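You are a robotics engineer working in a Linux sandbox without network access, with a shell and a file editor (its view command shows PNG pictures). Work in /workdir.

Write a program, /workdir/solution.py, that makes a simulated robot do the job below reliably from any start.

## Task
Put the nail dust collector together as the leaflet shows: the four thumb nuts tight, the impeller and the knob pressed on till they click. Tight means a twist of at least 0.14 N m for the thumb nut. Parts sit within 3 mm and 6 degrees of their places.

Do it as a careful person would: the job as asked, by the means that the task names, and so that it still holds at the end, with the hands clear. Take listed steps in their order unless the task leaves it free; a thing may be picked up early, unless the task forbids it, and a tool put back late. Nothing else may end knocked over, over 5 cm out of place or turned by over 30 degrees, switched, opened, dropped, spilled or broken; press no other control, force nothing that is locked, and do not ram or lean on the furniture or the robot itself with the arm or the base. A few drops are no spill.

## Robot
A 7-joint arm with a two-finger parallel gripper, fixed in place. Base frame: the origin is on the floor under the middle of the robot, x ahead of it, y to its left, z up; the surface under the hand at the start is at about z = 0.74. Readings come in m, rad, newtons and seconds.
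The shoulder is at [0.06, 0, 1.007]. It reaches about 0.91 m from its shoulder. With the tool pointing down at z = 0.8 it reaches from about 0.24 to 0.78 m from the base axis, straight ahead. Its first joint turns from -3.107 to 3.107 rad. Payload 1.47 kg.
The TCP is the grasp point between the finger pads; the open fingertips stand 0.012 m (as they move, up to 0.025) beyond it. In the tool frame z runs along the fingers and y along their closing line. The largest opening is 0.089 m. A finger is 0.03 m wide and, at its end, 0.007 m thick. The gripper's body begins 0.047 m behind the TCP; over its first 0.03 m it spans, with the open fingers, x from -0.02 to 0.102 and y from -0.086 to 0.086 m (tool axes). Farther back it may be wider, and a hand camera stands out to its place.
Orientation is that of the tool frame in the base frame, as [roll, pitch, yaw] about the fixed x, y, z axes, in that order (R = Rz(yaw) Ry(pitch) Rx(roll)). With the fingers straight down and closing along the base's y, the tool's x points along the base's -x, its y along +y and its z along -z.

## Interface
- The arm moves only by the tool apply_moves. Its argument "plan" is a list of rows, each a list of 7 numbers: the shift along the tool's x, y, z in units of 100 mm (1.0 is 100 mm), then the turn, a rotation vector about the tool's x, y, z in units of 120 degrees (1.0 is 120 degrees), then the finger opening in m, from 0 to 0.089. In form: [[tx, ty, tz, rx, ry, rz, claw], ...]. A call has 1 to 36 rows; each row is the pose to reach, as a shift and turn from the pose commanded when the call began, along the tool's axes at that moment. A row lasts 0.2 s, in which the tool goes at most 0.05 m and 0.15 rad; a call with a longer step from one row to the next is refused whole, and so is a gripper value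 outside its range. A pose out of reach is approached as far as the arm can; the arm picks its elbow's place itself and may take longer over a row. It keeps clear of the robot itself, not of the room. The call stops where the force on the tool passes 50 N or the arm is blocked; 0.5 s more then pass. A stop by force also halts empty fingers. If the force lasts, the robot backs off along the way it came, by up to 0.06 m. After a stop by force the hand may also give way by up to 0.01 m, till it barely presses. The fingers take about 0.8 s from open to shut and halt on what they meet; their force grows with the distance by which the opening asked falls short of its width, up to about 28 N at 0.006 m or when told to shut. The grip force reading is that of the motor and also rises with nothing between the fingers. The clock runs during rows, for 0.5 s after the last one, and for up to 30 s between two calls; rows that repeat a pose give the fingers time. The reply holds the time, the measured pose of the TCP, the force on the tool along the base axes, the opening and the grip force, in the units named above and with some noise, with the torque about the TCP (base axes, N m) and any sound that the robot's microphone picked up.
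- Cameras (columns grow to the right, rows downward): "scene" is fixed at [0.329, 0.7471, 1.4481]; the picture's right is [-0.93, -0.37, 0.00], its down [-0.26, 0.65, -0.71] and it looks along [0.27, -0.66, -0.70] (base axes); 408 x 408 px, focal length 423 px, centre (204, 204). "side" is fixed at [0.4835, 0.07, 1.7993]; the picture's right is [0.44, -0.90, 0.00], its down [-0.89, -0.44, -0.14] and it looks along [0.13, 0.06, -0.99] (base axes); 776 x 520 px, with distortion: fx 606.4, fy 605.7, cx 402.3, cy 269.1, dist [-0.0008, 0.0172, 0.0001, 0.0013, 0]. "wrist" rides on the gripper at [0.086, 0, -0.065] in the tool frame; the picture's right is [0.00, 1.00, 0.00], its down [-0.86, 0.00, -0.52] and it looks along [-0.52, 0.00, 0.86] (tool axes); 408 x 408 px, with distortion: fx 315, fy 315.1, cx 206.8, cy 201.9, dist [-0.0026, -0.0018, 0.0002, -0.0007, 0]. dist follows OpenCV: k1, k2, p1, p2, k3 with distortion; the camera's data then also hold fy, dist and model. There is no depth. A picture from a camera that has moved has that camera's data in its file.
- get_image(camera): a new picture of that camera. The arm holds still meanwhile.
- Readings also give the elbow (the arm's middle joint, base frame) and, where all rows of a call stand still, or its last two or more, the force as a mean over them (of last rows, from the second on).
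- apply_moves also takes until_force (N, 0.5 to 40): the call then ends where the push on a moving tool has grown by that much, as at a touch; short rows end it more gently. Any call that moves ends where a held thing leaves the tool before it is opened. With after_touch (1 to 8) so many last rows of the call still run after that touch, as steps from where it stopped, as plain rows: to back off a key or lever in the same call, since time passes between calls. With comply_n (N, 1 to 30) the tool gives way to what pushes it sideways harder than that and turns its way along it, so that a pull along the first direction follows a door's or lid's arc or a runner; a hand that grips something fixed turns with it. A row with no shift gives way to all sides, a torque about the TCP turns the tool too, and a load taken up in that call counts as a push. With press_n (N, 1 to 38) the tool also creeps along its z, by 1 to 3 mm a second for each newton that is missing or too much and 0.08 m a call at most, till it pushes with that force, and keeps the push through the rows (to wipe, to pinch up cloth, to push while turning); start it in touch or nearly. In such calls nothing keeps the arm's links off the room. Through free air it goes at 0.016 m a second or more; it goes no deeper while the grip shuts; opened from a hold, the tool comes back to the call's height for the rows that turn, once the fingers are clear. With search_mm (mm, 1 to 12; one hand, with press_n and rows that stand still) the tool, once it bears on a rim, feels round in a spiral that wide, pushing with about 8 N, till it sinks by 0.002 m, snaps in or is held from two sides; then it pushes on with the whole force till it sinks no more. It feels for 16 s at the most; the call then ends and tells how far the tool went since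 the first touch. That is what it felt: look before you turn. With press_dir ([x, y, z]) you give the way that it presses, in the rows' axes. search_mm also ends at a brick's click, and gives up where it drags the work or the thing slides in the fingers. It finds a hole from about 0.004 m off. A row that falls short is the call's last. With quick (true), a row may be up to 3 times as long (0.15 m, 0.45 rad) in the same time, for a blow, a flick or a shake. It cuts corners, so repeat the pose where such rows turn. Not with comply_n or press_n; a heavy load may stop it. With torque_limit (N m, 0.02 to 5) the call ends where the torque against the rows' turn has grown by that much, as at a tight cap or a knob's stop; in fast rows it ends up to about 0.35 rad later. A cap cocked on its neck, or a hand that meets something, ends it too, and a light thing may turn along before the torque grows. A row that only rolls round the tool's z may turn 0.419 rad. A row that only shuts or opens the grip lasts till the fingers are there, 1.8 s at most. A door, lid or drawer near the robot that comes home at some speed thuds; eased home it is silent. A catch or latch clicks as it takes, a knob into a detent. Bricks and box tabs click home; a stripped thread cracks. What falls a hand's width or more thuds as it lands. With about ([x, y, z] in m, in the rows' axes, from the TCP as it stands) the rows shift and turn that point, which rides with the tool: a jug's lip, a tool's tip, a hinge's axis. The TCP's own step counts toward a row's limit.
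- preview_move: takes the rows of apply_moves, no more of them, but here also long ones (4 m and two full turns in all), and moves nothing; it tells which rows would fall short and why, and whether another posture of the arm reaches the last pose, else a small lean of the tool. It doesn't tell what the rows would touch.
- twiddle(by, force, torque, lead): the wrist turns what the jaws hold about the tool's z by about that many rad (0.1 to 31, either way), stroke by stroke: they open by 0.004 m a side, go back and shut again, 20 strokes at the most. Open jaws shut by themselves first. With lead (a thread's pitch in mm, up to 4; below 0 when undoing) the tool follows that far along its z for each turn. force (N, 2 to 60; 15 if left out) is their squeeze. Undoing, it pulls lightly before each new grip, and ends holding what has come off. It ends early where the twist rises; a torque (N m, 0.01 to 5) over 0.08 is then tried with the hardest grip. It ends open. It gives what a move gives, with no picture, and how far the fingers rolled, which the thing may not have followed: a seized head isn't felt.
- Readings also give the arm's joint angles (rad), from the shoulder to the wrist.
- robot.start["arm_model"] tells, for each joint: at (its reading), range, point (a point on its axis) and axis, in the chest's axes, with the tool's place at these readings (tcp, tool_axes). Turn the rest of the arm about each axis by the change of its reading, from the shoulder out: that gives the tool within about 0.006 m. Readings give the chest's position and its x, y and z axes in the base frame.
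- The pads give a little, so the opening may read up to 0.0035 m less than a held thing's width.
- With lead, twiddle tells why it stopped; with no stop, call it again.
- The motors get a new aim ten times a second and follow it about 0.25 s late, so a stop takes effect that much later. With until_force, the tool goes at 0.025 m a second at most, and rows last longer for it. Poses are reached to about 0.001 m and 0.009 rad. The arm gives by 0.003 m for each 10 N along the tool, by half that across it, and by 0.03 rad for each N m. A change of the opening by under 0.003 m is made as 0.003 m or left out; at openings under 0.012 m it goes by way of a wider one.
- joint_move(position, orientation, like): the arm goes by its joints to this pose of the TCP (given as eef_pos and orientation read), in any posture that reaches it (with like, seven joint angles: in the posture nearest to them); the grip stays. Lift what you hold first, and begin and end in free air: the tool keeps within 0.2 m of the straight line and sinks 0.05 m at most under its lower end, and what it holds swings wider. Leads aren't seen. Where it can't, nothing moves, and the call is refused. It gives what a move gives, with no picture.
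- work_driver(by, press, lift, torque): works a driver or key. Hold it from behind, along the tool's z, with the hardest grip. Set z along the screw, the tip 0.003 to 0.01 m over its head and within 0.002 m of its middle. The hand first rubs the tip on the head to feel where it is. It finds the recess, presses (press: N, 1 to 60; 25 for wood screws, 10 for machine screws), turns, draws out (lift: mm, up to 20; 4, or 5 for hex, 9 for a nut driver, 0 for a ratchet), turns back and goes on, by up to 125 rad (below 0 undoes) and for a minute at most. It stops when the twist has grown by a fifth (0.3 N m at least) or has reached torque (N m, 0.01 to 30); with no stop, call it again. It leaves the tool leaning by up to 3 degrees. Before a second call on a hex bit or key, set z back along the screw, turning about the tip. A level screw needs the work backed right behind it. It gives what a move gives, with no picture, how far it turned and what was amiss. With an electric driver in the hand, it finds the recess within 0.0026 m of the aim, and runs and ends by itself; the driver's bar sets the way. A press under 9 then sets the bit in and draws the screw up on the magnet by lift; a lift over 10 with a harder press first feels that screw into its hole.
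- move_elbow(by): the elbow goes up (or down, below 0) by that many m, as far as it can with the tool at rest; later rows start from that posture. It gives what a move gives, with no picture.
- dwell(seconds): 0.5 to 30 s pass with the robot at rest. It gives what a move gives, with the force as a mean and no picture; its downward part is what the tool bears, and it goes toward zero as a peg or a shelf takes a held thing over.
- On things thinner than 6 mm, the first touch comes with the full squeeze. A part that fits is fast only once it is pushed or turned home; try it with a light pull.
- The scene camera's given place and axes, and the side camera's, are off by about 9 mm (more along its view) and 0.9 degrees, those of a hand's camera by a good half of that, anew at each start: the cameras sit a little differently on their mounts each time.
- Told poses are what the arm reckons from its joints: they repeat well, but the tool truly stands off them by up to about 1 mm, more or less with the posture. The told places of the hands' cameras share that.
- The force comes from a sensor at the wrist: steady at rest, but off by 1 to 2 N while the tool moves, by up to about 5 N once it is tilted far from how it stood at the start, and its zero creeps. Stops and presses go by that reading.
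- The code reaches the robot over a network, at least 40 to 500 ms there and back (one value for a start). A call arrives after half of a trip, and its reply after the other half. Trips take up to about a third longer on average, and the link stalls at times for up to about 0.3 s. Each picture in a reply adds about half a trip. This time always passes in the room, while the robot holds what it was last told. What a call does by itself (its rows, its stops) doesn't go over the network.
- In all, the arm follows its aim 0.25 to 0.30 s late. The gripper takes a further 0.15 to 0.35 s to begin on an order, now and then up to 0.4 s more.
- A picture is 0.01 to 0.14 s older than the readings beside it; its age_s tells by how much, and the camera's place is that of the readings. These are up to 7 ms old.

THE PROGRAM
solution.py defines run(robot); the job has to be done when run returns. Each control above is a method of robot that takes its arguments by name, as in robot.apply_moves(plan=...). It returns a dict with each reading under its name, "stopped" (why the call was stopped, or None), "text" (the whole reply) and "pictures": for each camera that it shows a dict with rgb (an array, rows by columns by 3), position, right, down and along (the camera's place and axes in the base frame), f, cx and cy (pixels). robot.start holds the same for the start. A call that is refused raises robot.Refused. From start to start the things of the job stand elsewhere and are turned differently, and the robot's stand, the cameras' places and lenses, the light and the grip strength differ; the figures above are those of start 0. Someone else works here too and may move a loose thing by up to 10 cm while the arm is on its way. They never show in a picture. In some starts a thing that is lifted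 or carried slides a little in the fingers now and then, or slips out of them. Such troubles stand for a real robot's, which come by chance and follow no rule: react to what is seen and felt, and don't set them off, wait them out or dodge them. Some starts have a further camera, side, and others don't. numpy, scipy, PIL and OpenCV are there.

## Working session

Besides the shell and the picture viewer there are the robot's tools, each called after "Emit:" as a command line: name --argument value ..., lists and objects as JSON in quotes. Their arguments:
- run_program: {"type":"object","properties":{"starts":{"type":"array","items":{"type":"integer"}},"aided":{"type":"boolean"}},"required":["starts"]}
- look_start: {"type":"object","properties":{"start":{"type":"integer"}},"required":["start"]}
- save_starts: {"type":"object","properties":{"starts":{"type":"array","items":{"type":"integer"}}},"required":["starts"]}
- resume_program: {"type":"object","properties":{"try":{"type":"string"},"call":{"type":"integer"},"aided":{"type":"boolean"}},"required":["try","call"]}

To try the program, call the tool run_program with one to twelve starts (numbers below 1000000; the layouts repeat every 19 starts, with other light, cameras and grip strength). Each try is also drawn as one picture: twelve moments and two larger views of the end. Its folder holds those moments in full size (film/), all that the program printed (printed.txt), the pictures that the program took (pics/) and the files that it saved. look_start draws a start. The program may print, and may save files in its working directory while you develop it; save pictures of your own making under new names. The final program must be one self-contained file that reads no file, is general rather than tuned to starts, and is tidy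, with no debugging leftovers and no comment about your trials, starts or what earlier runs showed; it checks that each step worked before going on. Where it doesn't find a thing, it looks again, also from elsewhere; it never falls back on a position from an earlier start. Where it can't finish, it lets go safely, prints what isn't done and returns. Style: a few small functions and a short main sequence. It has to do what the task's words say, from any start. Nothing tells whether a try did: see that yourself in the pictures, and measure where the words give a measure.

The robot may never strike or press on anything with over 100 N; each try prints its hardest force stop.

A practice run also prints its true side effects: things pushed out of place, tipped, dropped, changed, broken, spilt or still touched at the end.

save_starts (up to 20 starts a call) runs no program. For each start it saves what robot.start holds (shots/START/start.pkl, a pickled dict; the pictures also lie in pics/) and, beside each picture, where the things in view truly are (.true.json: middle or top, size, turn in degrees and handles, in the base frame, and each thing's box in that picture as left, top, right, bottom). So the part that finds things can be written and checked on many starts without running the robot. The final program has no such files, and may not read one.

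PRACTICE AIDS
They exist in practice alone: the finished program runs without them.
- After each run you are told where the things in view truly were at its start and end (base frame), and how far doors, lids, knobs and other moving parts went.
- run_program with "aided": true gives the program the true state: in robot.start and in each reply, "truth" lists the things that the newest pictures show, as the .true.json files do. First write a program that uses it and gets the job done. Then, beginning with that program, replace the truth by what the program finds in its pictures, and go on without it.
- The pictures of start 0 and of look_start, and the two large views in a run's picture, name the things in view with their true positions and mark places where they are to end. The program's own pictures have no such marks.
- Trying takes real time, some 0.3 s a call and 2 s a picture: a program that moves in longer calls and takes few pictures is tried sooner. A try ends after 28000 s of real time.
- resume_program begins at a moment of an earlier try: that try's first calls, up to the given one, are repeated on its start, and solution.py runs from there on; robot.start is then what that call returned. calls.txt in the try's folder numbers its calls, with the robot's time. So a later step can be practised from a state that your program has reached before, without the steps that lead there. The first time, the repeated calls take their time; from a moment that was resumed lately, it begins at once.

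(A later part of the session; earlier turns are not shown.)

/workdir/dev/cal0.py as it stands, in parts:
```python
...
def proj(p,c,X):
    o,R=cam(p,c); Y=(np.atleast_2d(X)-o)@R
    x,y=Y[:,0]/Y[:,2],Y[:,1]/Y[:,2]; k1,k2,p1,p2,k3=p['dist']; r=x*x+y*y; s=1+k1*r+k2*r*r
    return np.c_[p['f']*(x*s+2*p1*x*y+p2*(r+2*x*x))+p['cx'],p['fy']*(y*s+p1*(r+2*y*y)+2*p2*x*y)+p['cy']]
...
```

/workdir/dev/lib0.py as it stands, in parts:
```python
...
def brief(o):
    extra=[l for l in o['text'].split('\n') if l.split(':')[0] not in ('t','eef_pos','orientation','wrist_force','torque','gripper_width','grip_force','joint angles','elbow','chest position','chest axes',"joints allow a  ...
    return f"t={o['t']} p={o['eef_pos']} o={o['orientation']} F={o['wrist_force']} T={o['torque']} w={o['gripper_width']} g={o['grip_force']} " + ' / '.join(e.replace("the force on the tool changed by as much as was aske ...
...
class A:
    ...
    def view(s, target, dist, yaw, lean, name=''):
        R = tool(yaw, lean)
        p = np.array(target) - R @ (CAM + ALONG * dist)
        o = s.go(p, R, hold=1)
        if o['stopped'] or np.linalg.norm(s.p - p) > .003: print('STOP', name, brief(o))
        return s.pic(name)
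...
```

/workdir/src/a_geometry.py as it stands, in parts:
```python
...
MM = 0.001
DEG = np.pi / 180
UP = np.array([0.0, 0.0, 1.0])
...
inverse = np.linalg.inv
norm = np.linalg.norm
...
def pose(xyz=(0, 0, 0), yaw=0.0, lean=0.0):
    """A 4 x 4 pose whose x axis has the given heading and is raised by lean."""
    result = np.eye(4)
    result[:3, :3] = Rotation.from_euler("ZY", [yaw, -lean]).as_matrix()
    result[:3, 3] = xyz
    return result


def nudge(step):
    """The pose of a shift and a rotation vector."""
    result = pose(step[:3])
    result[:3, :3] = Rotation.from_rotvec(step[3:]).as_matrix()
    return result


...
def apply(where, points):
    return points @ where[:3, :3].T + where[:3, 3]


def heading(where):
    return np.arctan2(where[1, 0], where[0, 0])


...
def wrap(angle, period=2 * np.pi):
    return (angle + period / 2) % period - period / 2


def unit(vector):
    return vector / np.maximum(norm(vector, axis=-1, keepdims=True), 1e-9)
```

```bash
cd /workdir && cat > src/b_parts.py <<'E'


# ---------------------------------------------------------------- shapes

@dataclass
class Prism:
    """An upright cylinder (half is its radius) or box (half its two sides), in mm."""
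    half: tuple
    low: float
    high: float
    at: tuple = (0, 0)

    def distance(self, points):
        u, v, z = points[..., 0] - self.at[0], points[..., 1] - self.at[1], points[..., 2]
        if len(self.half) == 1:
            side = np.hypot(u, v) - self.half[0]
        else:
            side = np.maximum(abs(u) - self.half[0], abs(v) - self.half[1])
        return np.maximum(side, np.maximum(self.low - z, z - self.high))

    def rims(self):
        """Points round the upper and the lower rim, and the way out of the prism at each."""
        if len(self.half) == 1:
            angles = np.linspace(0, 2 * np.pi, int(14 + 1.4 * self.half[0]), endpoint=False)
            out = np.c_[np.cos(angles), np.sin(angles)]
            plan = out * self.half
        else:
            plan, out = [], []
            for axis, sign in product((0, 1), (-1, 1)):
                count = int(self.half[1 - axis] / 3)
                for along in (np.arange(count) + 0.5) / max(count, 1) * 2 - 1:
                    out.append(np.roll([sign, 0], axis))
                    plan.append(np.roll([sign, along], axis) * self.half)
        points = np.vstack([np.c_[np.add(plan, self.at), np.full(len(plan), z)] for z in (self.low, self.high)])
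        return points, np.tile(np.c_[out, np.zeros(len(out))], (2, 1))


@dataclass
class Kind:
    """What one kind of part looks like. Its frame stands on its foot, x to the right and y to the back."""
    name: str
    colour: str
    period: float
    solids: list
    holes: list = field(default_factory=list)
    bulk: list = field(default_factory=list)

    def __post_init__(self):
        self.height = max(prism.high for prism in self.solids) * MM
        points, out = map(np.vstack, zip(*(prism.rims() for prism in self.solids + self.holes)))
        filled = sum(self.distance((points + 0.2 * (a * out + b * UP)) * MM, ()) < 0
                     for a, b in product((-1, 1), (-1, 1)))
        sharp = filled % 2 == 1
        self.edges, self.tangents = points[sharp] * MM, np.cross(UP, out[sharp])
        self.radius = norm(np.vstack([prism.rims()[0] for prism in self.solids + self.bulk])[:, :2], axis=1).max() * MM

    def distance(self, points, bulk=None):
        """How far points lie outside the part; bulk stands for what has no plain edges."""
        points = points / MM
        result = np.min([prism.distance(points) for prism in self.solids], axis=0)
        for prism in self.holes:
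            result = np.maximum(result, -prism.distance(points))
        for prism in self.bulk if bulk is None else bulk:
            result = np.minimum(result, prism.distance(points))
        return result * MM


CORNERS = [(u * 41.25, v * 41.25) for v in (1, -1) for u in (-1, 1)]
FAN = (-18, 0)
STUDS = [(FAN[0] + u, v) for u, v in CORNERS]
SPINDLE = (70, -30)

BASE = Kind("base", "grey", 2 * np.pi,
            [Prism((95, 80), 0, 12), Prism((91, 76), 12, 17), Prism((88, 73), 17, 20), Prism((16, 36), 20, 34, (68, 0))]
            + [Prism((2.5,), 20, 68, at) for at in STUDS])
SLEEVE = Kind("sleeve", "blue", 0, [Prism((8,), 0, 12)], [Prism((3.5,), -1, 13)])
FRAME = Kind("fan frame", "black", np.pi / 2,
             [Prism((46,), 0, 25)] + [Prism((7.3,), 0, 25, at) for at in CORNERS],
             [Prism((43,), -1, 26)] + [Prism((3.5,), -1, 26, at) for at in CORNERS],
             [Prism((15.5,), 0, 8), Prism((2.5,), 8, 20)])
NUT = Kind("thumb nut", "yellow", 0, [Prism((11,), 0, 12)], [Prism((2.9,), -1, 13)])
IMPELLER = Kind("impeller", "orange", 0, [Prism((16,), 0, 27)], [], [Prism((40,), 0, 14)])
COVER = Kind("cover", "white", 2 * np.pi, [Prism((95, 80), 0, 91), Prism((2.5,), 91, 103, SPINDLE)],
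             [Prism((62, 62), 64, 92, FAN), Prism((52, 52), 50, 65, FAN), Prism((92, 77), -1, 61)])
FILTER = Kind("filter", "navy", np.pi, [Prism((61, 61), 0, 20)],
              [Prism((27.25, 57.5), -1, 21, (u, 0)) for u in (-30.25, 30.25)], [Prism((58, 58), 0, 7)])
GRILLE = Kind("grille", "copper", np.pi, [Prism((61, 61), 0, 5.8), Prism((2.5, 16), 5.8, 20)])
KNOB = Kind("knob", "copper", 0, [Prism((12,), 0, 17)])


@dataclass(eq=False)
class Part:
    kind: Kind
    pose: np.ndarray

    @property
    def middle(self):
        return apply(self.pose, UP * self.kind.height / 2)

    def distance(self, points):
        return self.kind.distance(apply(inverse(self.pose), points))
E
cat > dev/build.sh <<'E'
#!/bin/bash
# concatenate sources; $1 = optional extra file appended (dev hooks), $2 = output
cd /workdir; cat src/*.py $1 > ${2:-solution.py}
E
chmod +x dev/build.sh
cat > dev/data.py <<'E'
import pickle,sys,numpy as np,cv2,glob
exec(''.join(open(f).read() for f in sorted(glob.glob('/workdir/src/*.py'))),globals())
KINDS=dict(base=BASE,sleeve=SLEEVE,frame=FRAME,nut=NUT,impeller=IMPELLER,cover=COVER,filter=FILTER,grille=GRILLE,knob=KNOB)
def load(s):
    if s==12: return pickle.load(open('/workdir/runs/004_start12/log.pkl','rb'))[:17]+pickle.load(open('/workdir/runs/003_start12/log.pkl','rb'))
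    return pickle.load(open(f'/workdir/runs/011_start{s}/log.pkl','rb'))[:-2]
def tpart(t):
    for n,k in KINDS.items():
        if n in t['name']:
            c=t['centre']; return Part(k,pose((c[0],c[1],t['foot_top_z'][0]),t['yaw']*DEG))
def tparts(L):
    T={}
    for p in L:
        for t in p.get('truth') or []: T[(t['name'],tuple(t['centre']))]=t
    return [p for p in map(tpart,T.values()) if p]
E
python - <<'E'
import sys; sys.path.insert(0,'dev')
from data import *
from cal0 import proj
import pickle
pts={'base':[(0,0,20),(-18,20,20),(-70,0,20),(20,55,20)],'sleeve':[(5.7,0,12),(-5.7,0,12),(0,5.7,12),(0,-5.7,12)],'nut':[(7,0,12),(-7,0,12),(0,7,12),(0,-7,12)],'impeller':[(0,0,27),(8,0,27),(0,8,27)],'cover':[(70,20,91),(70,50,91),(-18,71,91),(-87,0,91)],'knob':[(0,0,17),(5,0,17)]}
from collections import defaultdict
for s in (2,3,6,10,12,13,17):
    L=load(s); P=tparts(L); out=defaultdict(list)
    for p in L:
        g=p['rgb'].astype(float); R,G,B=g[...,0],g[...,1],g[...,2]
        m=(G>1.12*R)&(G>1.04*B)&(G>40)
        if m.sum()>500: out['board'].append(np.median(g[m],0))
    print(s,len(L),'board',np.round(np.percentile(out['board'],[0,50,100],axis=0)).astype(int).tolist())
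for k in KINDS.values(): print(k.name,len(k.edges),k.radius)
E
```

```text
2 14 board [[78, 91, 81], [96, 114, 100], [104, 122, 108]]
3 14 board [[97, 110, 91], [116, 130, 108], [125, 141, 116]]
6 14 board [[101, 114, 96], [114, 129, 108], [120, 135, 114]]
10 14 board [[87, 98, 85], [94, 106, 91], [107, 121, 105]]
12 37 board [[61, 71, 66], [75, 90, 86], [86, 103, 97]]
13 14 board [[88, 106, 93], [98, 118, 103], [108, 129, 112]]
17 14 board [[98, 117, 103], [112, 134, 117], [128, 151, 133]]
base 864 0.1222381272897847
sleeve 50 0.008
fan frame 348 0.06563630944789017
thumb nut 58 0.011000000000000003
impeller 72 0.04000000000000001
cover 452 0.1222381272897847
filter 160 0.0841379967672157
grille 180 0.0841379967672157
knob 60 0.012000000000000002
```

```bash
cd /workdir && cat > /tmp/col.py <<'E'
import sys; sys.path.insert(0,'dev')
from data import *
from cal0 import proj
from collections import defaultdict
C=defaultdict(list)
pts={'base':[(0,0,20),(-18,20,20),(-70,0,20),(20,55,20)],'impeller':[(0,0,27),(5,0,27),(0,5,27)],'cover':[(70,20,91),(70,50,91),(70,0,91)],'knob':[(0,0,17)]}
for s in (2,3,6,10,12,13,17):
    L=load(s); P=tparts(L)
    board=[]
    for p in L[:3]:
        g=p['rgb'].astype(float); R,G,B=g[...,0],g[...,1],g[...,2]
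        board.append(g[(G>1.08*R)&(G>1.04*B)&(G>40)])
    board=np.median(np.vstack(board),0)
    for p in L:
        g=cv2.GaussianBlur(p['rgb'].astype(np.float32),(0,0),.7)
        lg=np.log((g+4)/(board+4))
        f=np.dstack([lg[...,0]-lg[...,1],lg[...,2]-lg[...,1],lg[...,1]])
        for q in P:
            n=[k for k in KINDS if KINDS[k] is q.kind][0]
            r=q.kind.radius
            a=np.linspace(0,6.28,20)
            uv=proj(p,np.zeros(6),apply(q.pose,np.c_[np.cos(a)*r*.7,np.sin(a)*r*.7,a*0+q.kind.height]))
            if (uv<0).any() or (uv>407).any() or (uv[:,1]>250).any(): continue
            m=np.zeros((408,408),np.uint8); cv2.fillPoly(m,[uv.astype(np.int32)],1)
            x=f[m>0]
            if len(x): C[n].append(x[np.random.randint(len(x),size=150)])
        C['all'].append(f.reshape(-1,3)[np.random.randint(408*408,size=600)])
ims=[]
for n,v in C.items():
    v=np.vstack(v); 
    row=[]
    for i,j in ((0,1),(0,2)):
        H=np.histogram2d(-v[:,j],v[:,i],bins=240,range=[[-1.5,1.5],[-1.5,1.5]])[0]
        im=cv2.applyColorMap((np.log1p(H)/np.log1p(H.max())*255).astype(np.uint8),cv2.COLORMAP_INFERNO)
        im[::40,::3]=128; im[::3,::40]=128; im[120,::2]=255; im[::2,120]=255; cv2.putText(im,n+(' a/b' if j==1 else ' a/l'),(3,12),0,.5,(255,255,255)); row.append(im)
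    ims.append(np.vstack(row))
cv2.imwrite('v/a.png',np.vstack([np.hstack(ims[:5]),np.hstack(ims[5:])]))
E
python /tmp/col.py
```

```text
Traceback (most recent call last):
  File "/tmp/col.py", line 37, in <module>
    cv2.imwrite('v/a.png',np.vstack([np.hstack(ims[:5]),np.hstack(ims[5:])]))
                          ~~~~~~~~~^^^^^^^^^^^^^^^^^^^^^^^^^^^^^^^^^^^^^^^^^
ValueError: all the input array dimensions except for the concatenation axis must match exactly, but along dimension 1, the array at index 0 has size 1200 and the array at index 1 has size 960
```

View /workdir/v/a.png

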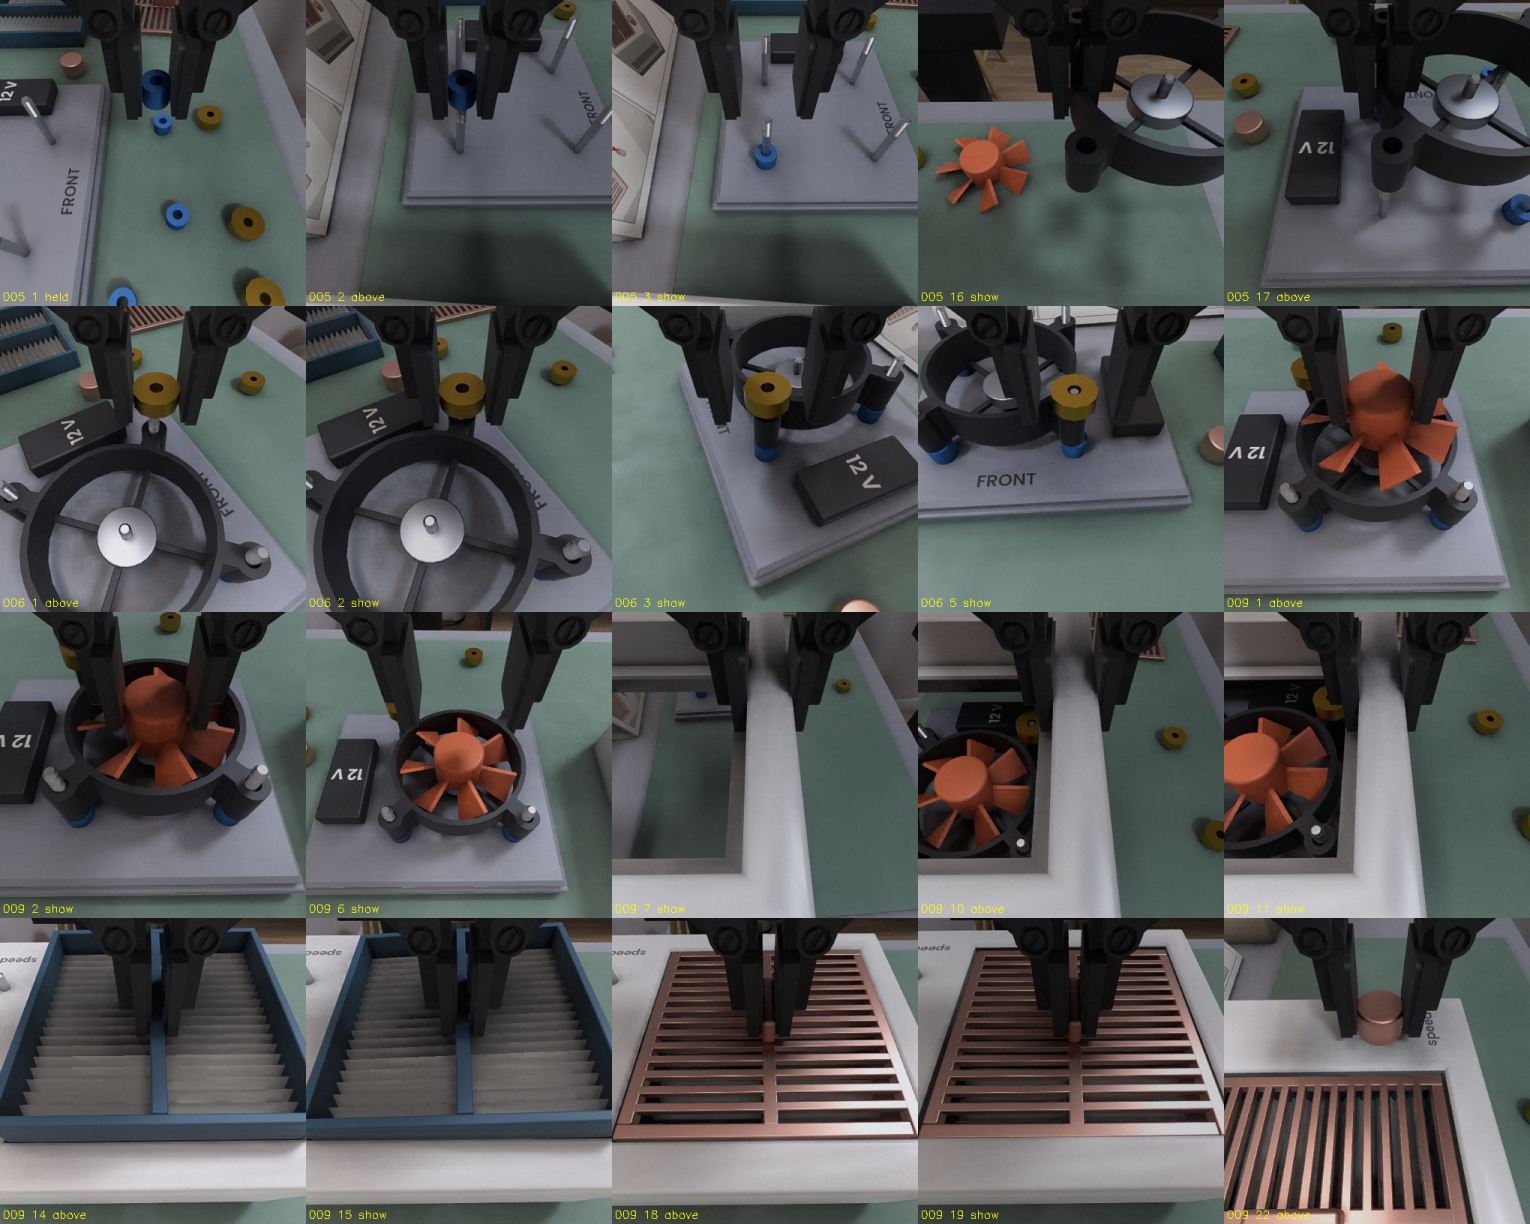

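```bash
cd /workdir && rm -f v/a.png && sed -i 's/^cv2.imwrite/ims+=[ims[0]*0]*(10-len(ims))\ncv2.imwrite/; s/ or (uv\[:,1\]>250).any()/ or ((uv[:,1]>260)\&(abs(uv[:,0]-204)>100)).any()/' /tmp/col.py && python /tmp/col.py
```

```text
(no output)
```

View /workdir/v/a.png

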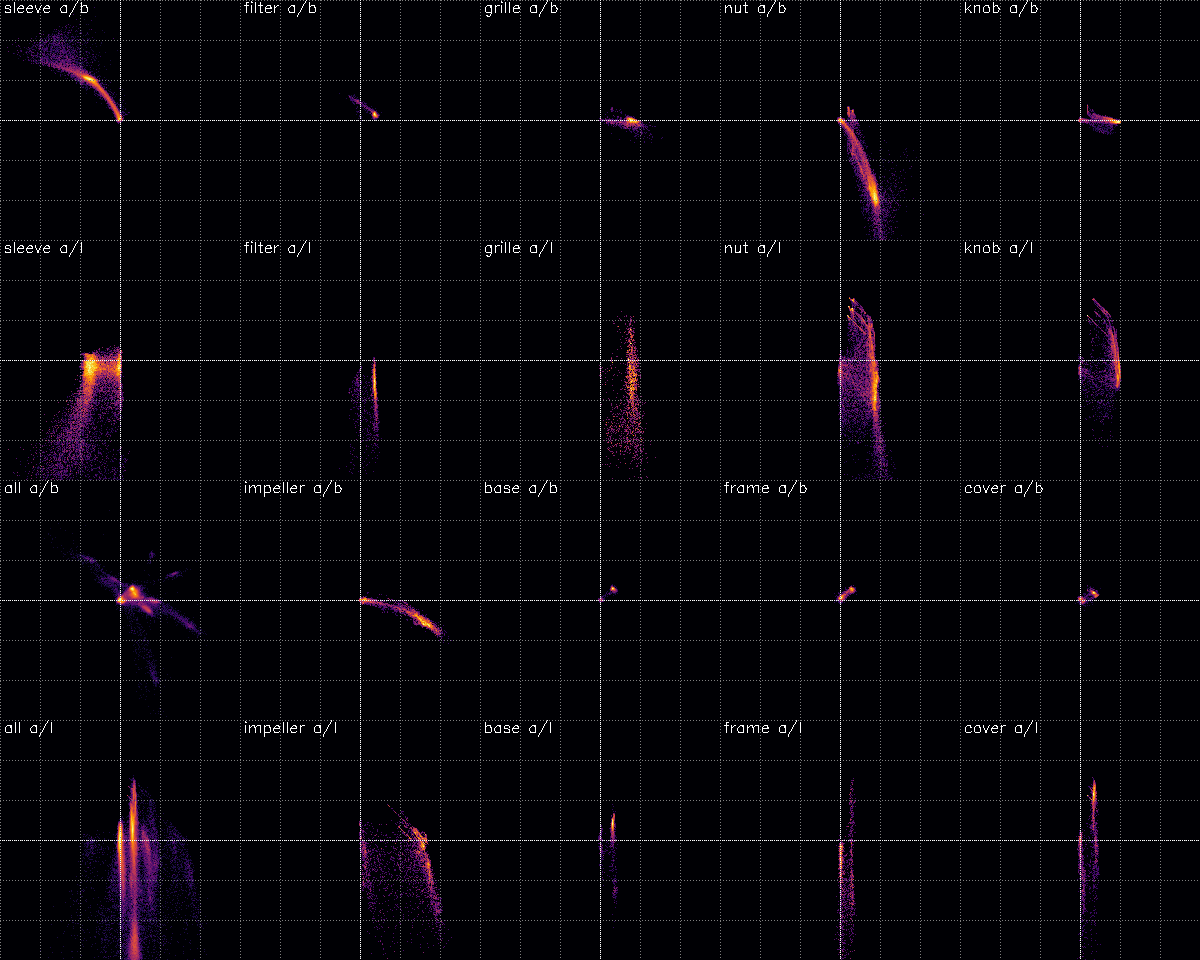

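```bash
cd /workdir && python - <<'E'
s=open('src/b_parts.py').read()
a=s.index('BASE = Kind'); b=s.index('@dataclass(eq=False)')
s=s[:a]+'''BASE = Kind("base", Tint((0.16, 0.14, 0.15), (0.06, 0.06, 0.35)), 2 * np.pi,
            [Prism((88, 73), 17, 20), Prism((91, 76), 12, 17), Prism((95, 80), 0, 12), Prism((16, 36), 20, 34, (68, 0))]
            + [Prism((2.5,), 20, 68, at) for at in STUDS])
SLEEVE = Kind("sleeve", Tint((-0.5, 0.6, -0.2), (0.25, 0.2, 0.8)), 0, [Prism((8,), 0, 12)], [Prism((3.5,), -1, 13)])
FRAME = Kind("fan frame", Tint((0.15, 0.12, -1.1), (0.1, 0.1, 0.5)), np.pi / 2,
             [Prism((46,), 0, 25)] + [Prism((7.3,), 0, 25, at) for at in CORNERS],
             [Prism((43,), -1, 26)] + [Prism((3.5,), -1, 26, at) for at in CORNERS],
             [Prism((15.5,), 0, 8), Prism((2.5,), 8, 20)])
NUT = Kind("thumb nut", Tint((0.4, -0.9, 0.0), (0.2, 0.45, 1.0)), 0, [Prism((11,), 0, 12)], [Prism((2.9,), -1, 13)])
IMPELLER = Kind("impeller", Tint((0.82, -0.28, -0.1), (0.17, 0.15, 0.8)), 0, [Prism((16,), 0, 27)], [],
                [Prism((40,), 0, 14)])
COVER = Kind("cover", Tint((0.17, 0.08, 0.65), (0.06, 0.05, 0.3)), 2 * np.pi,
             [Prism((95, 80), 0, 91), Prism((2.5,), 91, 103, SPINDLE)],
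             [Prism((62, 62), 64, 92, FAN), Prism((52, 52), 50, 65, FAN), Prism((92, 77), -1, 61)])
FILTER = Kind("filter", Tint((-0.15, 0.3, -0.5), (0.15, 0.1, 0.6)), np.pi, [Prism((61, 61), 0, 20)],
              [Prism((27.25, 57.5), -1, 21, (u, 0)) for u in (-30.25, 30.25)], [Prism((58, 58), 0, 7)])
COPPER = Tint((0.42, 0.0, 0.1), (0.12, 0.08, 0.8))
GRILLE = Kind("grille", COPPER, np.pi, [Prism((61, 61), 0, 5.8), Prism((2.5, 16), 5.8, 20)],
              [Prism((26.5, 2), -1, 6, (u, v)) for u in (-29.5, 29.5) for v in range(-52, 53, 8)])
KNOB = Kind("knob", COPPER, 0, [Prism((12,), 0, 17)])


'''+s[b:]
s=s.replace('''@dataclass
class Kind:''','''@dataclass
class Tint:
    """A colour and its spread: logarithms of red to green, of blue to green and of green, less the board's."""
    middle: tuple
    spread: tuple

    def likeness(self, tones):
        return np.exp(-0.5 * (((tones - np.float32(self.middle)) / np.float32(self.spread)) ** 2).sum(axis=-1))


@dataclass(eq=False)
class Kind:''').replace("    colour: str\n","    tint: Tint\n")
open('src/b_parts.py','w').write(s)
E
cat > src/c_hand.py <<'E'


# ---------------------------------------------------------------- hand

WIDE_OPEN = 0.089
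PAD = 15 * MM
LENS, SIGHT = np.array([0.086, 0.0, -0.065]), np.array([-0.517, 0.0, 0.856])


def fingertip(opening):
    """How far the fingertips stand beyond the TCP."""
    return np.interp(opening, [0, 0.016, 0.03, 0.05, 0.07, 0.089], [24.2, 25.1, 24.9, 22.7, 18.8, 12.3]) * MM


def finger_boxes(opening):
    """Boxes round both fingers and their knuckles, as spans in mm along the tool's axes."""
    inner, tip = opening / 2 / MM, fingertip(opening) / MM
    return [((-wide, wide), (side * inner, side * (inner + thick)), (tip - back, tip - front))
            for side in (-1, 1) for wide, thick, front, back in ((15, 7, 0, 14), (15, 14, 14, 42), (18, 41, 42, 95))]


def hand_points(opening):
    """Points all over the hand, in the tool's frame."""
    body = [((-22, 22), (-55, 55), (-77, -47)), ((-37, 37), (-55, 55), (-150, -77)),
            ((-55, -37), (-20, 20), (-150, -95)), ((60, 115), (-20, 20), (-105, -47))]
    return np.array([point for box in finger_boxes(opening) + body
                     for point in product(*(np.linspace(*span, 5 if axis == 0 else 3)
                                            for axis, span in enumerate(box)))]) * MM
E
cat > src/d_vision.py <<'E'


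# ---------------------------------------------------------------- seeing

class View:
    """A picture with its camera; mount corrects the camera's given place."""

    def __init__(self, picture, mount=np.eye(4), tool=None, opening=0.0):
        self.told = pose(picture["position"])
        self.told[:3, :3] = Rotation.from_matrix(np.c_[picture["right"], picture["down"], picture["along"]]).as_matrix()
        self.camera = self.told @ mount
        self.focus = np.array([picture["f"], picture.get("fy", picture["f"])])
        self.centre = np.array([picture["cx"], picture["cy"]])
        self.dist = picture.get("dist", np.zeros(5))
        rgb = cv2.GaussianBlur(picture["rgb"].astype(np.float32), (0, 0), 0.6)
        red, green, blue = np.log(rgb + 4).transpose(2, 0, 1)
        self.tones = np.dstack([red - green, blue - green, green])
        self.slopes = [cv2.Scharr(np.log(rgb + 25), -1, *way) / 32 for way in ((1, 0), (0, 1))]
        self.clear = np.ones(rgb.shape[:2], np.float32)
        for box in finger_boxes(opening) if tool is not None else ():
            corners = self.project(apply(tool, np.array(list(product(*box))) * MM))
            cv2.fillConvexPoly(self.clear, cv2.convexHull(corners.round().astype(np.int32)), 0)
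        self.clear = cv2.erode(self.clear, np.ones((7, 7)), borderValue=0)

    def project(self, points):
        local = apply(inverse(self.camera), points)
        flat = np.clip(local[..., :2] / np.maximum(local[..., 2:], 0.01), -1.5, 1.5)
        k1, k2, p1, p2 = self.dist[:4]
        square = (flat ** 2).sum(axis=-1, keepdims=True)
        scale = 1 + k1 * square + k2 * square ** 2 + 2 * (flat @ [[p2], [p1]])
        return (flat * scale + square * [p2, p1]) * self.focus + self.centre

    def board_pixels(self):
        return (self.tones[..., 0] < -0.07) & (self.tones[..., 1] < -0.02) & (self.tones[..., 2] > 3.5)

    def sees(self, points, parts):
        """Which points lie in the picture with no finger and no part before them."""
        seen = sample(self.clear, self.project(points)[None])[0] > 0.9
        steps = np.r_[0.8, 1.6, np.arange(3, 30, 2), np.arange(30, 140, 4)] * MM
        rays = points[:, None] + unit(self.camera[:3, 3] - points)[:, None] * steps[:, None]
        for part in parts:
            near = (norm(rays - part.middle, axis=-1) < part.kind.radius + part.kind.height / 2) & seen[:, None]
            inside = np.zeros_like(near)
            inside[near] = part.distance(rays[near]) < -0.1 * MM
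            seen &= ~inside.any(axis=1)
        return seen


def sample(image, pixels):
    return cv2.remap(image, pixels.astype(np.float32), None, cv2.INTER_LINEAR)


def edge_strips(part, view, others, motions, reach):
    """Across each visible edge point: how edge-like the picture is, and how far each motion shifts the point."""
    points, tangents = apply(part.pose, part.kind.edges), part.kind.tangents @ part.pose[:3, :3].T
    seen = view.sees(points, [part] + others)
    points, tangents = points[seen], tangents[seen]
    if not len(points):
        return np.zeros((0, len(reach))), np.zeros((0, len(motions)))
    pixels = view.project(points)
    along = unit(view.project(points + tangents * MM) - pixels)
    across = along[:, ::-1] * (1, -1)
    shifts = [((view.project(apply(motion, points)) - pixels) * across).sum(axis=1) for motion in motions]
    strips = pixels[:, None] + across[:, None] * reach[:, None]
    slopes = np.stack([sum(sample(slope, strips + along[:, None] * k) for k in (-1.5, 0, 1.5)) / 3
                       for slope in view.slopes], axis=-1)
    strength = norm(np.einsum("nsck,nk->nsc", slopes, across), axis=2)
    strength -= norm(np.einsum("nsck,nk->nsc", slopes, along), axis=2)
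    return np.maximum(strength, 0) * sample(view.clear, strips), np.transpose(shifts)


def edge_peaks(strength, reach):
    """Where in the strips the edges lie, to a fraction of a pixel, and how much each counts."""
    before, after = np.roll(strength, 1, axis=1), np.roll(strength, -1, axis=1)
    peak = (strength > before) & (strength >= after) & (strength > 0.012)
    places = reach + 0.25 * (after - before) / np.maximum(2 * strength - before - after, 1e-9)
    return places, peak * strength / (strength + 0.03)


def fit(part, views, others, spread, axes=np.eye(4)):
    """Lays the part's edges on those in the views and tells which share of them was met.

    spread is how far the part may be off along and about the given axes, in mm and degrees."""
    frame = pose(part.middle) @ pose(-axes[:3, 3]) @ axes
    spread = np.multiply(spread, [MM] * 3 + [DEG] * 3)
    start, state, reach = part.pose, np.zeros(6), np.arange(-30, 30.1, 0.5)
    draws = np.random.default_rng(0).normal(size=(1500, 6))

    def motion(amounts):
        return frame @ nudge(amounts * spread) @ inverse(frame)

    for scale in (1.0, 0.3, 0.0):
        small = [motion(state + 0.01 * step) @ inverse(motion(state)) for step in np.eye(6)]
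        strength, shifts = map(np.vstack, zip(*(edge_strips(part, view, others, small, reach) for view in views)))
        if len(shifts) < 12:
            part.pose = start
            return 0.0
        shifts, rows = shifts * 100, np.arange(len(shifts))
        places, weights = edge_peaks(strength, reach)
        if scale:
            blur = max(0.8, 0.25 * scale * np.median(norm(shifts, axis=1)))
            near = np.max([np.roll(weights, k, axis=1) * np.exp(-k * k / (8 * blur ** 2)) for k in range(-16, 17)], axis=0)
            trials = draws * scale
            columns = np.clip((trials @ shifts.T - reach[0]) * 2 + 0.5, 0, len(reach) - 1).astype(int)
            step = trials[np.argmax(near[rows, columns].mean(axis=1) - 0.004 * ((state + trials) ** 2).sum(axis=1))]
        else:
            step = np.zeros(6)
            for blur in (1.5, 1.5, 1.0, 1.0, 0.7, 0.7, 0.7):
                near = weights * np.exp(-0.5 * ((places - (shifts @ step)[:, None]) / blur) ** 2)
                pull = shifts.T * near.max(axis=1)
                step = np.linalg.solve(pull @ shifts + np.eye(6), pull @ places[rows, near.argmax(axis=1)] - state)
        state = state + step
        part.pose = motion(state) @ start
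    return np.mean(near.max(axis=1) > 0.15)
E
cat >> dev/data.py <<'E'
def toolof(p):
    T=pose(p['p']); T[:3,:3]=p['R']; return T
def mkview(p,mount=np.eye(4)):
    v=View(p,mount,toolof(p),p['o']['gripper_width']); v.rgb=p['rgb']; return v
def overlay(v,parts,scale=3,allparts=None,crop=None,gain=1.3):
    im=cv2.resize(np.clip(v.rgb[...,::-1]*gain*(0.6+0.4*v.clear[...,None]),0,255).astype(np.uint8),None,fx=scale,fy=scale,interpolation=cv2.INTER_CUBIC)
    allp=[]
    for q in parts:
        P=apply(q.pose,q.kind.edges); s=v.sees(P,allparts or parts); uv=(v.project(P[s])+.5)*scale-.5; allp.append(uv)
        for u in uv: cv2.circle(im,(int(round(u[0]*16)),int(round(u[1]*16))),14,(0,255,255) if q.kind is not NUT else (255,0,255),-1,cv2.LINE_AA,4)
    if crop:
        uv=np.vstack(allp); c=(uv.min(0)+uv.max(0))/2 if len(uv) else np.array([200,200])*scale
        im=cv2.getRectSubPix(im,(crop,crop),(round(c[0])+.5,round(c[1])+.5))
    return np.ascontiguousarray(im[::-1,::-1])
def grid(ims,cols,out='/workdir/v/a.png'):
    ims=list(ims)
    while len(ims)%cols: ims.append(ims[0]*0)
    cv2.imwrite(out,np.vstack([np.hstack(ims[i:i+cols]) for i in range(0,len(ims),cols)]))
E
rm -f v/a.png; cat > /tmp/t1.py <<'E'
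import sys,time; sys.path.insert(0,'dev')
from data import *
L=load(12); P=tparts(L); M=nudge(np.load('dev/c12.npy'))
V=[mkview(p,M) for p in L]
for q in P:
    t0=q.pose.copy(); t=time.time()
    s=fit(q,V,[o for o in P if o is not q],(2,2,.5,0,0,1 if q.kind.period else 0))
    print(q.kind.name,round(s,2),np.round((q.pose-t0)[:3,3]*1000,2),round(wrap(heading(q.pose)-heading(t0))/DEG,2),round(time.time()-t,1))
pickle.dump([(q.kind.name,q.pose) for q in P],open('/tmp/p12.pkl','wb'))
print([(i,p['name']) for i,p in enumerate(L)])
E
python /tmp/t1.py
```

```text
Traceback (most recent call last):
  File "/tmp/t1.py", line 4, in <module>
    V=[mkview(p,M) for p in L]
       ~~~~~~^^^^^
  File "/workdir/dev/data.py", line 19, in mkview
    v=View(p,mount,toolof(p),p['o']['gripper_width']); v.rgb=p['rgb']; return v
                             ~~~~~~^^^^^^^^^^^^^^^^^
KeyError: 'gripper_width'
```

```bash
cd /workdir && sed -i "s/p\['o'\]\['gripper_width'\]/p['o'].get('gripper_width',.089)/" dev/data.py && python /tmp/t1.py
```

```text
sleeve 0.99 [0.31 1.48 0.15] 0.0 0.6
sleeve 0.99 [0.31 1.51 0.29] 0.0 0.5
sleeve 0.99 [0.27 1.5  0.2 ] 0.0 0.5
sleeve 1.0 [0.31 1.48 0.12] 0.0 0.5
fan frame 0.8 [0.54 1.6  0.19] -0.02 1.9
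cover 0.89 [0.33 1.64 0.73] 0.12 2.4
filter 0.91 [ 0.21  1.31 -0.07] -0.07 0.9
grille 0.97 [ 0.02  1.32 -0.25] 0.28 0.8
thumb nut 0.87 [0.33 1.45 0.02] 0.0 0.3
thumb nut 0.82 [ 0.36  1.51 -0.13] 0.0 0.3
thumb nut 0.85 [ 0.19  1.38 -0.25] 0.0 0.3
thumb nut 0.85 [ 0.32  1.54 -0.12] 0.0 0.3
impeller 0.98 [ 0.4   1.69 -0.59] 0.0 0.3
knob 0.84 [ 0.26  1.46 -0.32] 0.0 0.4
base 0.79 [0.41 1.61 0.01] 0.01 5.6
[(0, 'base'), (1, 'base'), (2, 'base'), (3, 'base'), (4, 'base'), (5, 'base'), (6, 'base'), (7, 'base'), (8, 'base'), (9, 'base'), (10, 'cover'), (11, 'cover'), (12, 'cover'), (13, 'cover'), (14, 'cover'), (15, ''), (16, 'cover'), (17, 'leaflet'), (18, 'leaflet'), (19, 'leaflet'), (20, 'base'), (21, 'base'), (22, 'base'), (23, 'base'), (24, 'cover'), (25, 'cover'), (26, 'cover'), (27, 'frame'), (28, 'frame'), (29, 'imp'), (30, 'imp'), (31, 'nut'), (32, 'knob'), (33, 'filter'), (34, 'filter'), (35, 'grille'), (36, 'grille')]
```

```bash
cd /workdir && rm -f v/a.png; cat > /tmp/t2.py <<'E'
import sys,time; sys.path.insert(0,'dev')
from data import *
L=load(12); M=nudge(np.load('dev/c12.npy'))
V=[mkview(p,M) for p in L]
N={k.name:k for k in KINDS.values()}
P=[Part(N[n],T) for n,T in pickle.load(open('/tmp/p12.pkl','rb'))]
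for q in P:
    q.pose[2,3]=.7481; q.pose[:2,3]=np.round(q.pose[:2,3]-[.0003,.0015],3)+[.0003,.0015] if 0 else q.pose[:2,3]
g=lambda k:[q for q in P if q.kind is k][0]
ims=[overlay(V[i],[g(k)],4,P,760) for k,i in ((BASE,1),(BASE,6),(COVER,11),(FRAME,27))]
grid(ims,2)
E
python /tmp/t2.py
```

```text
(no output)
```

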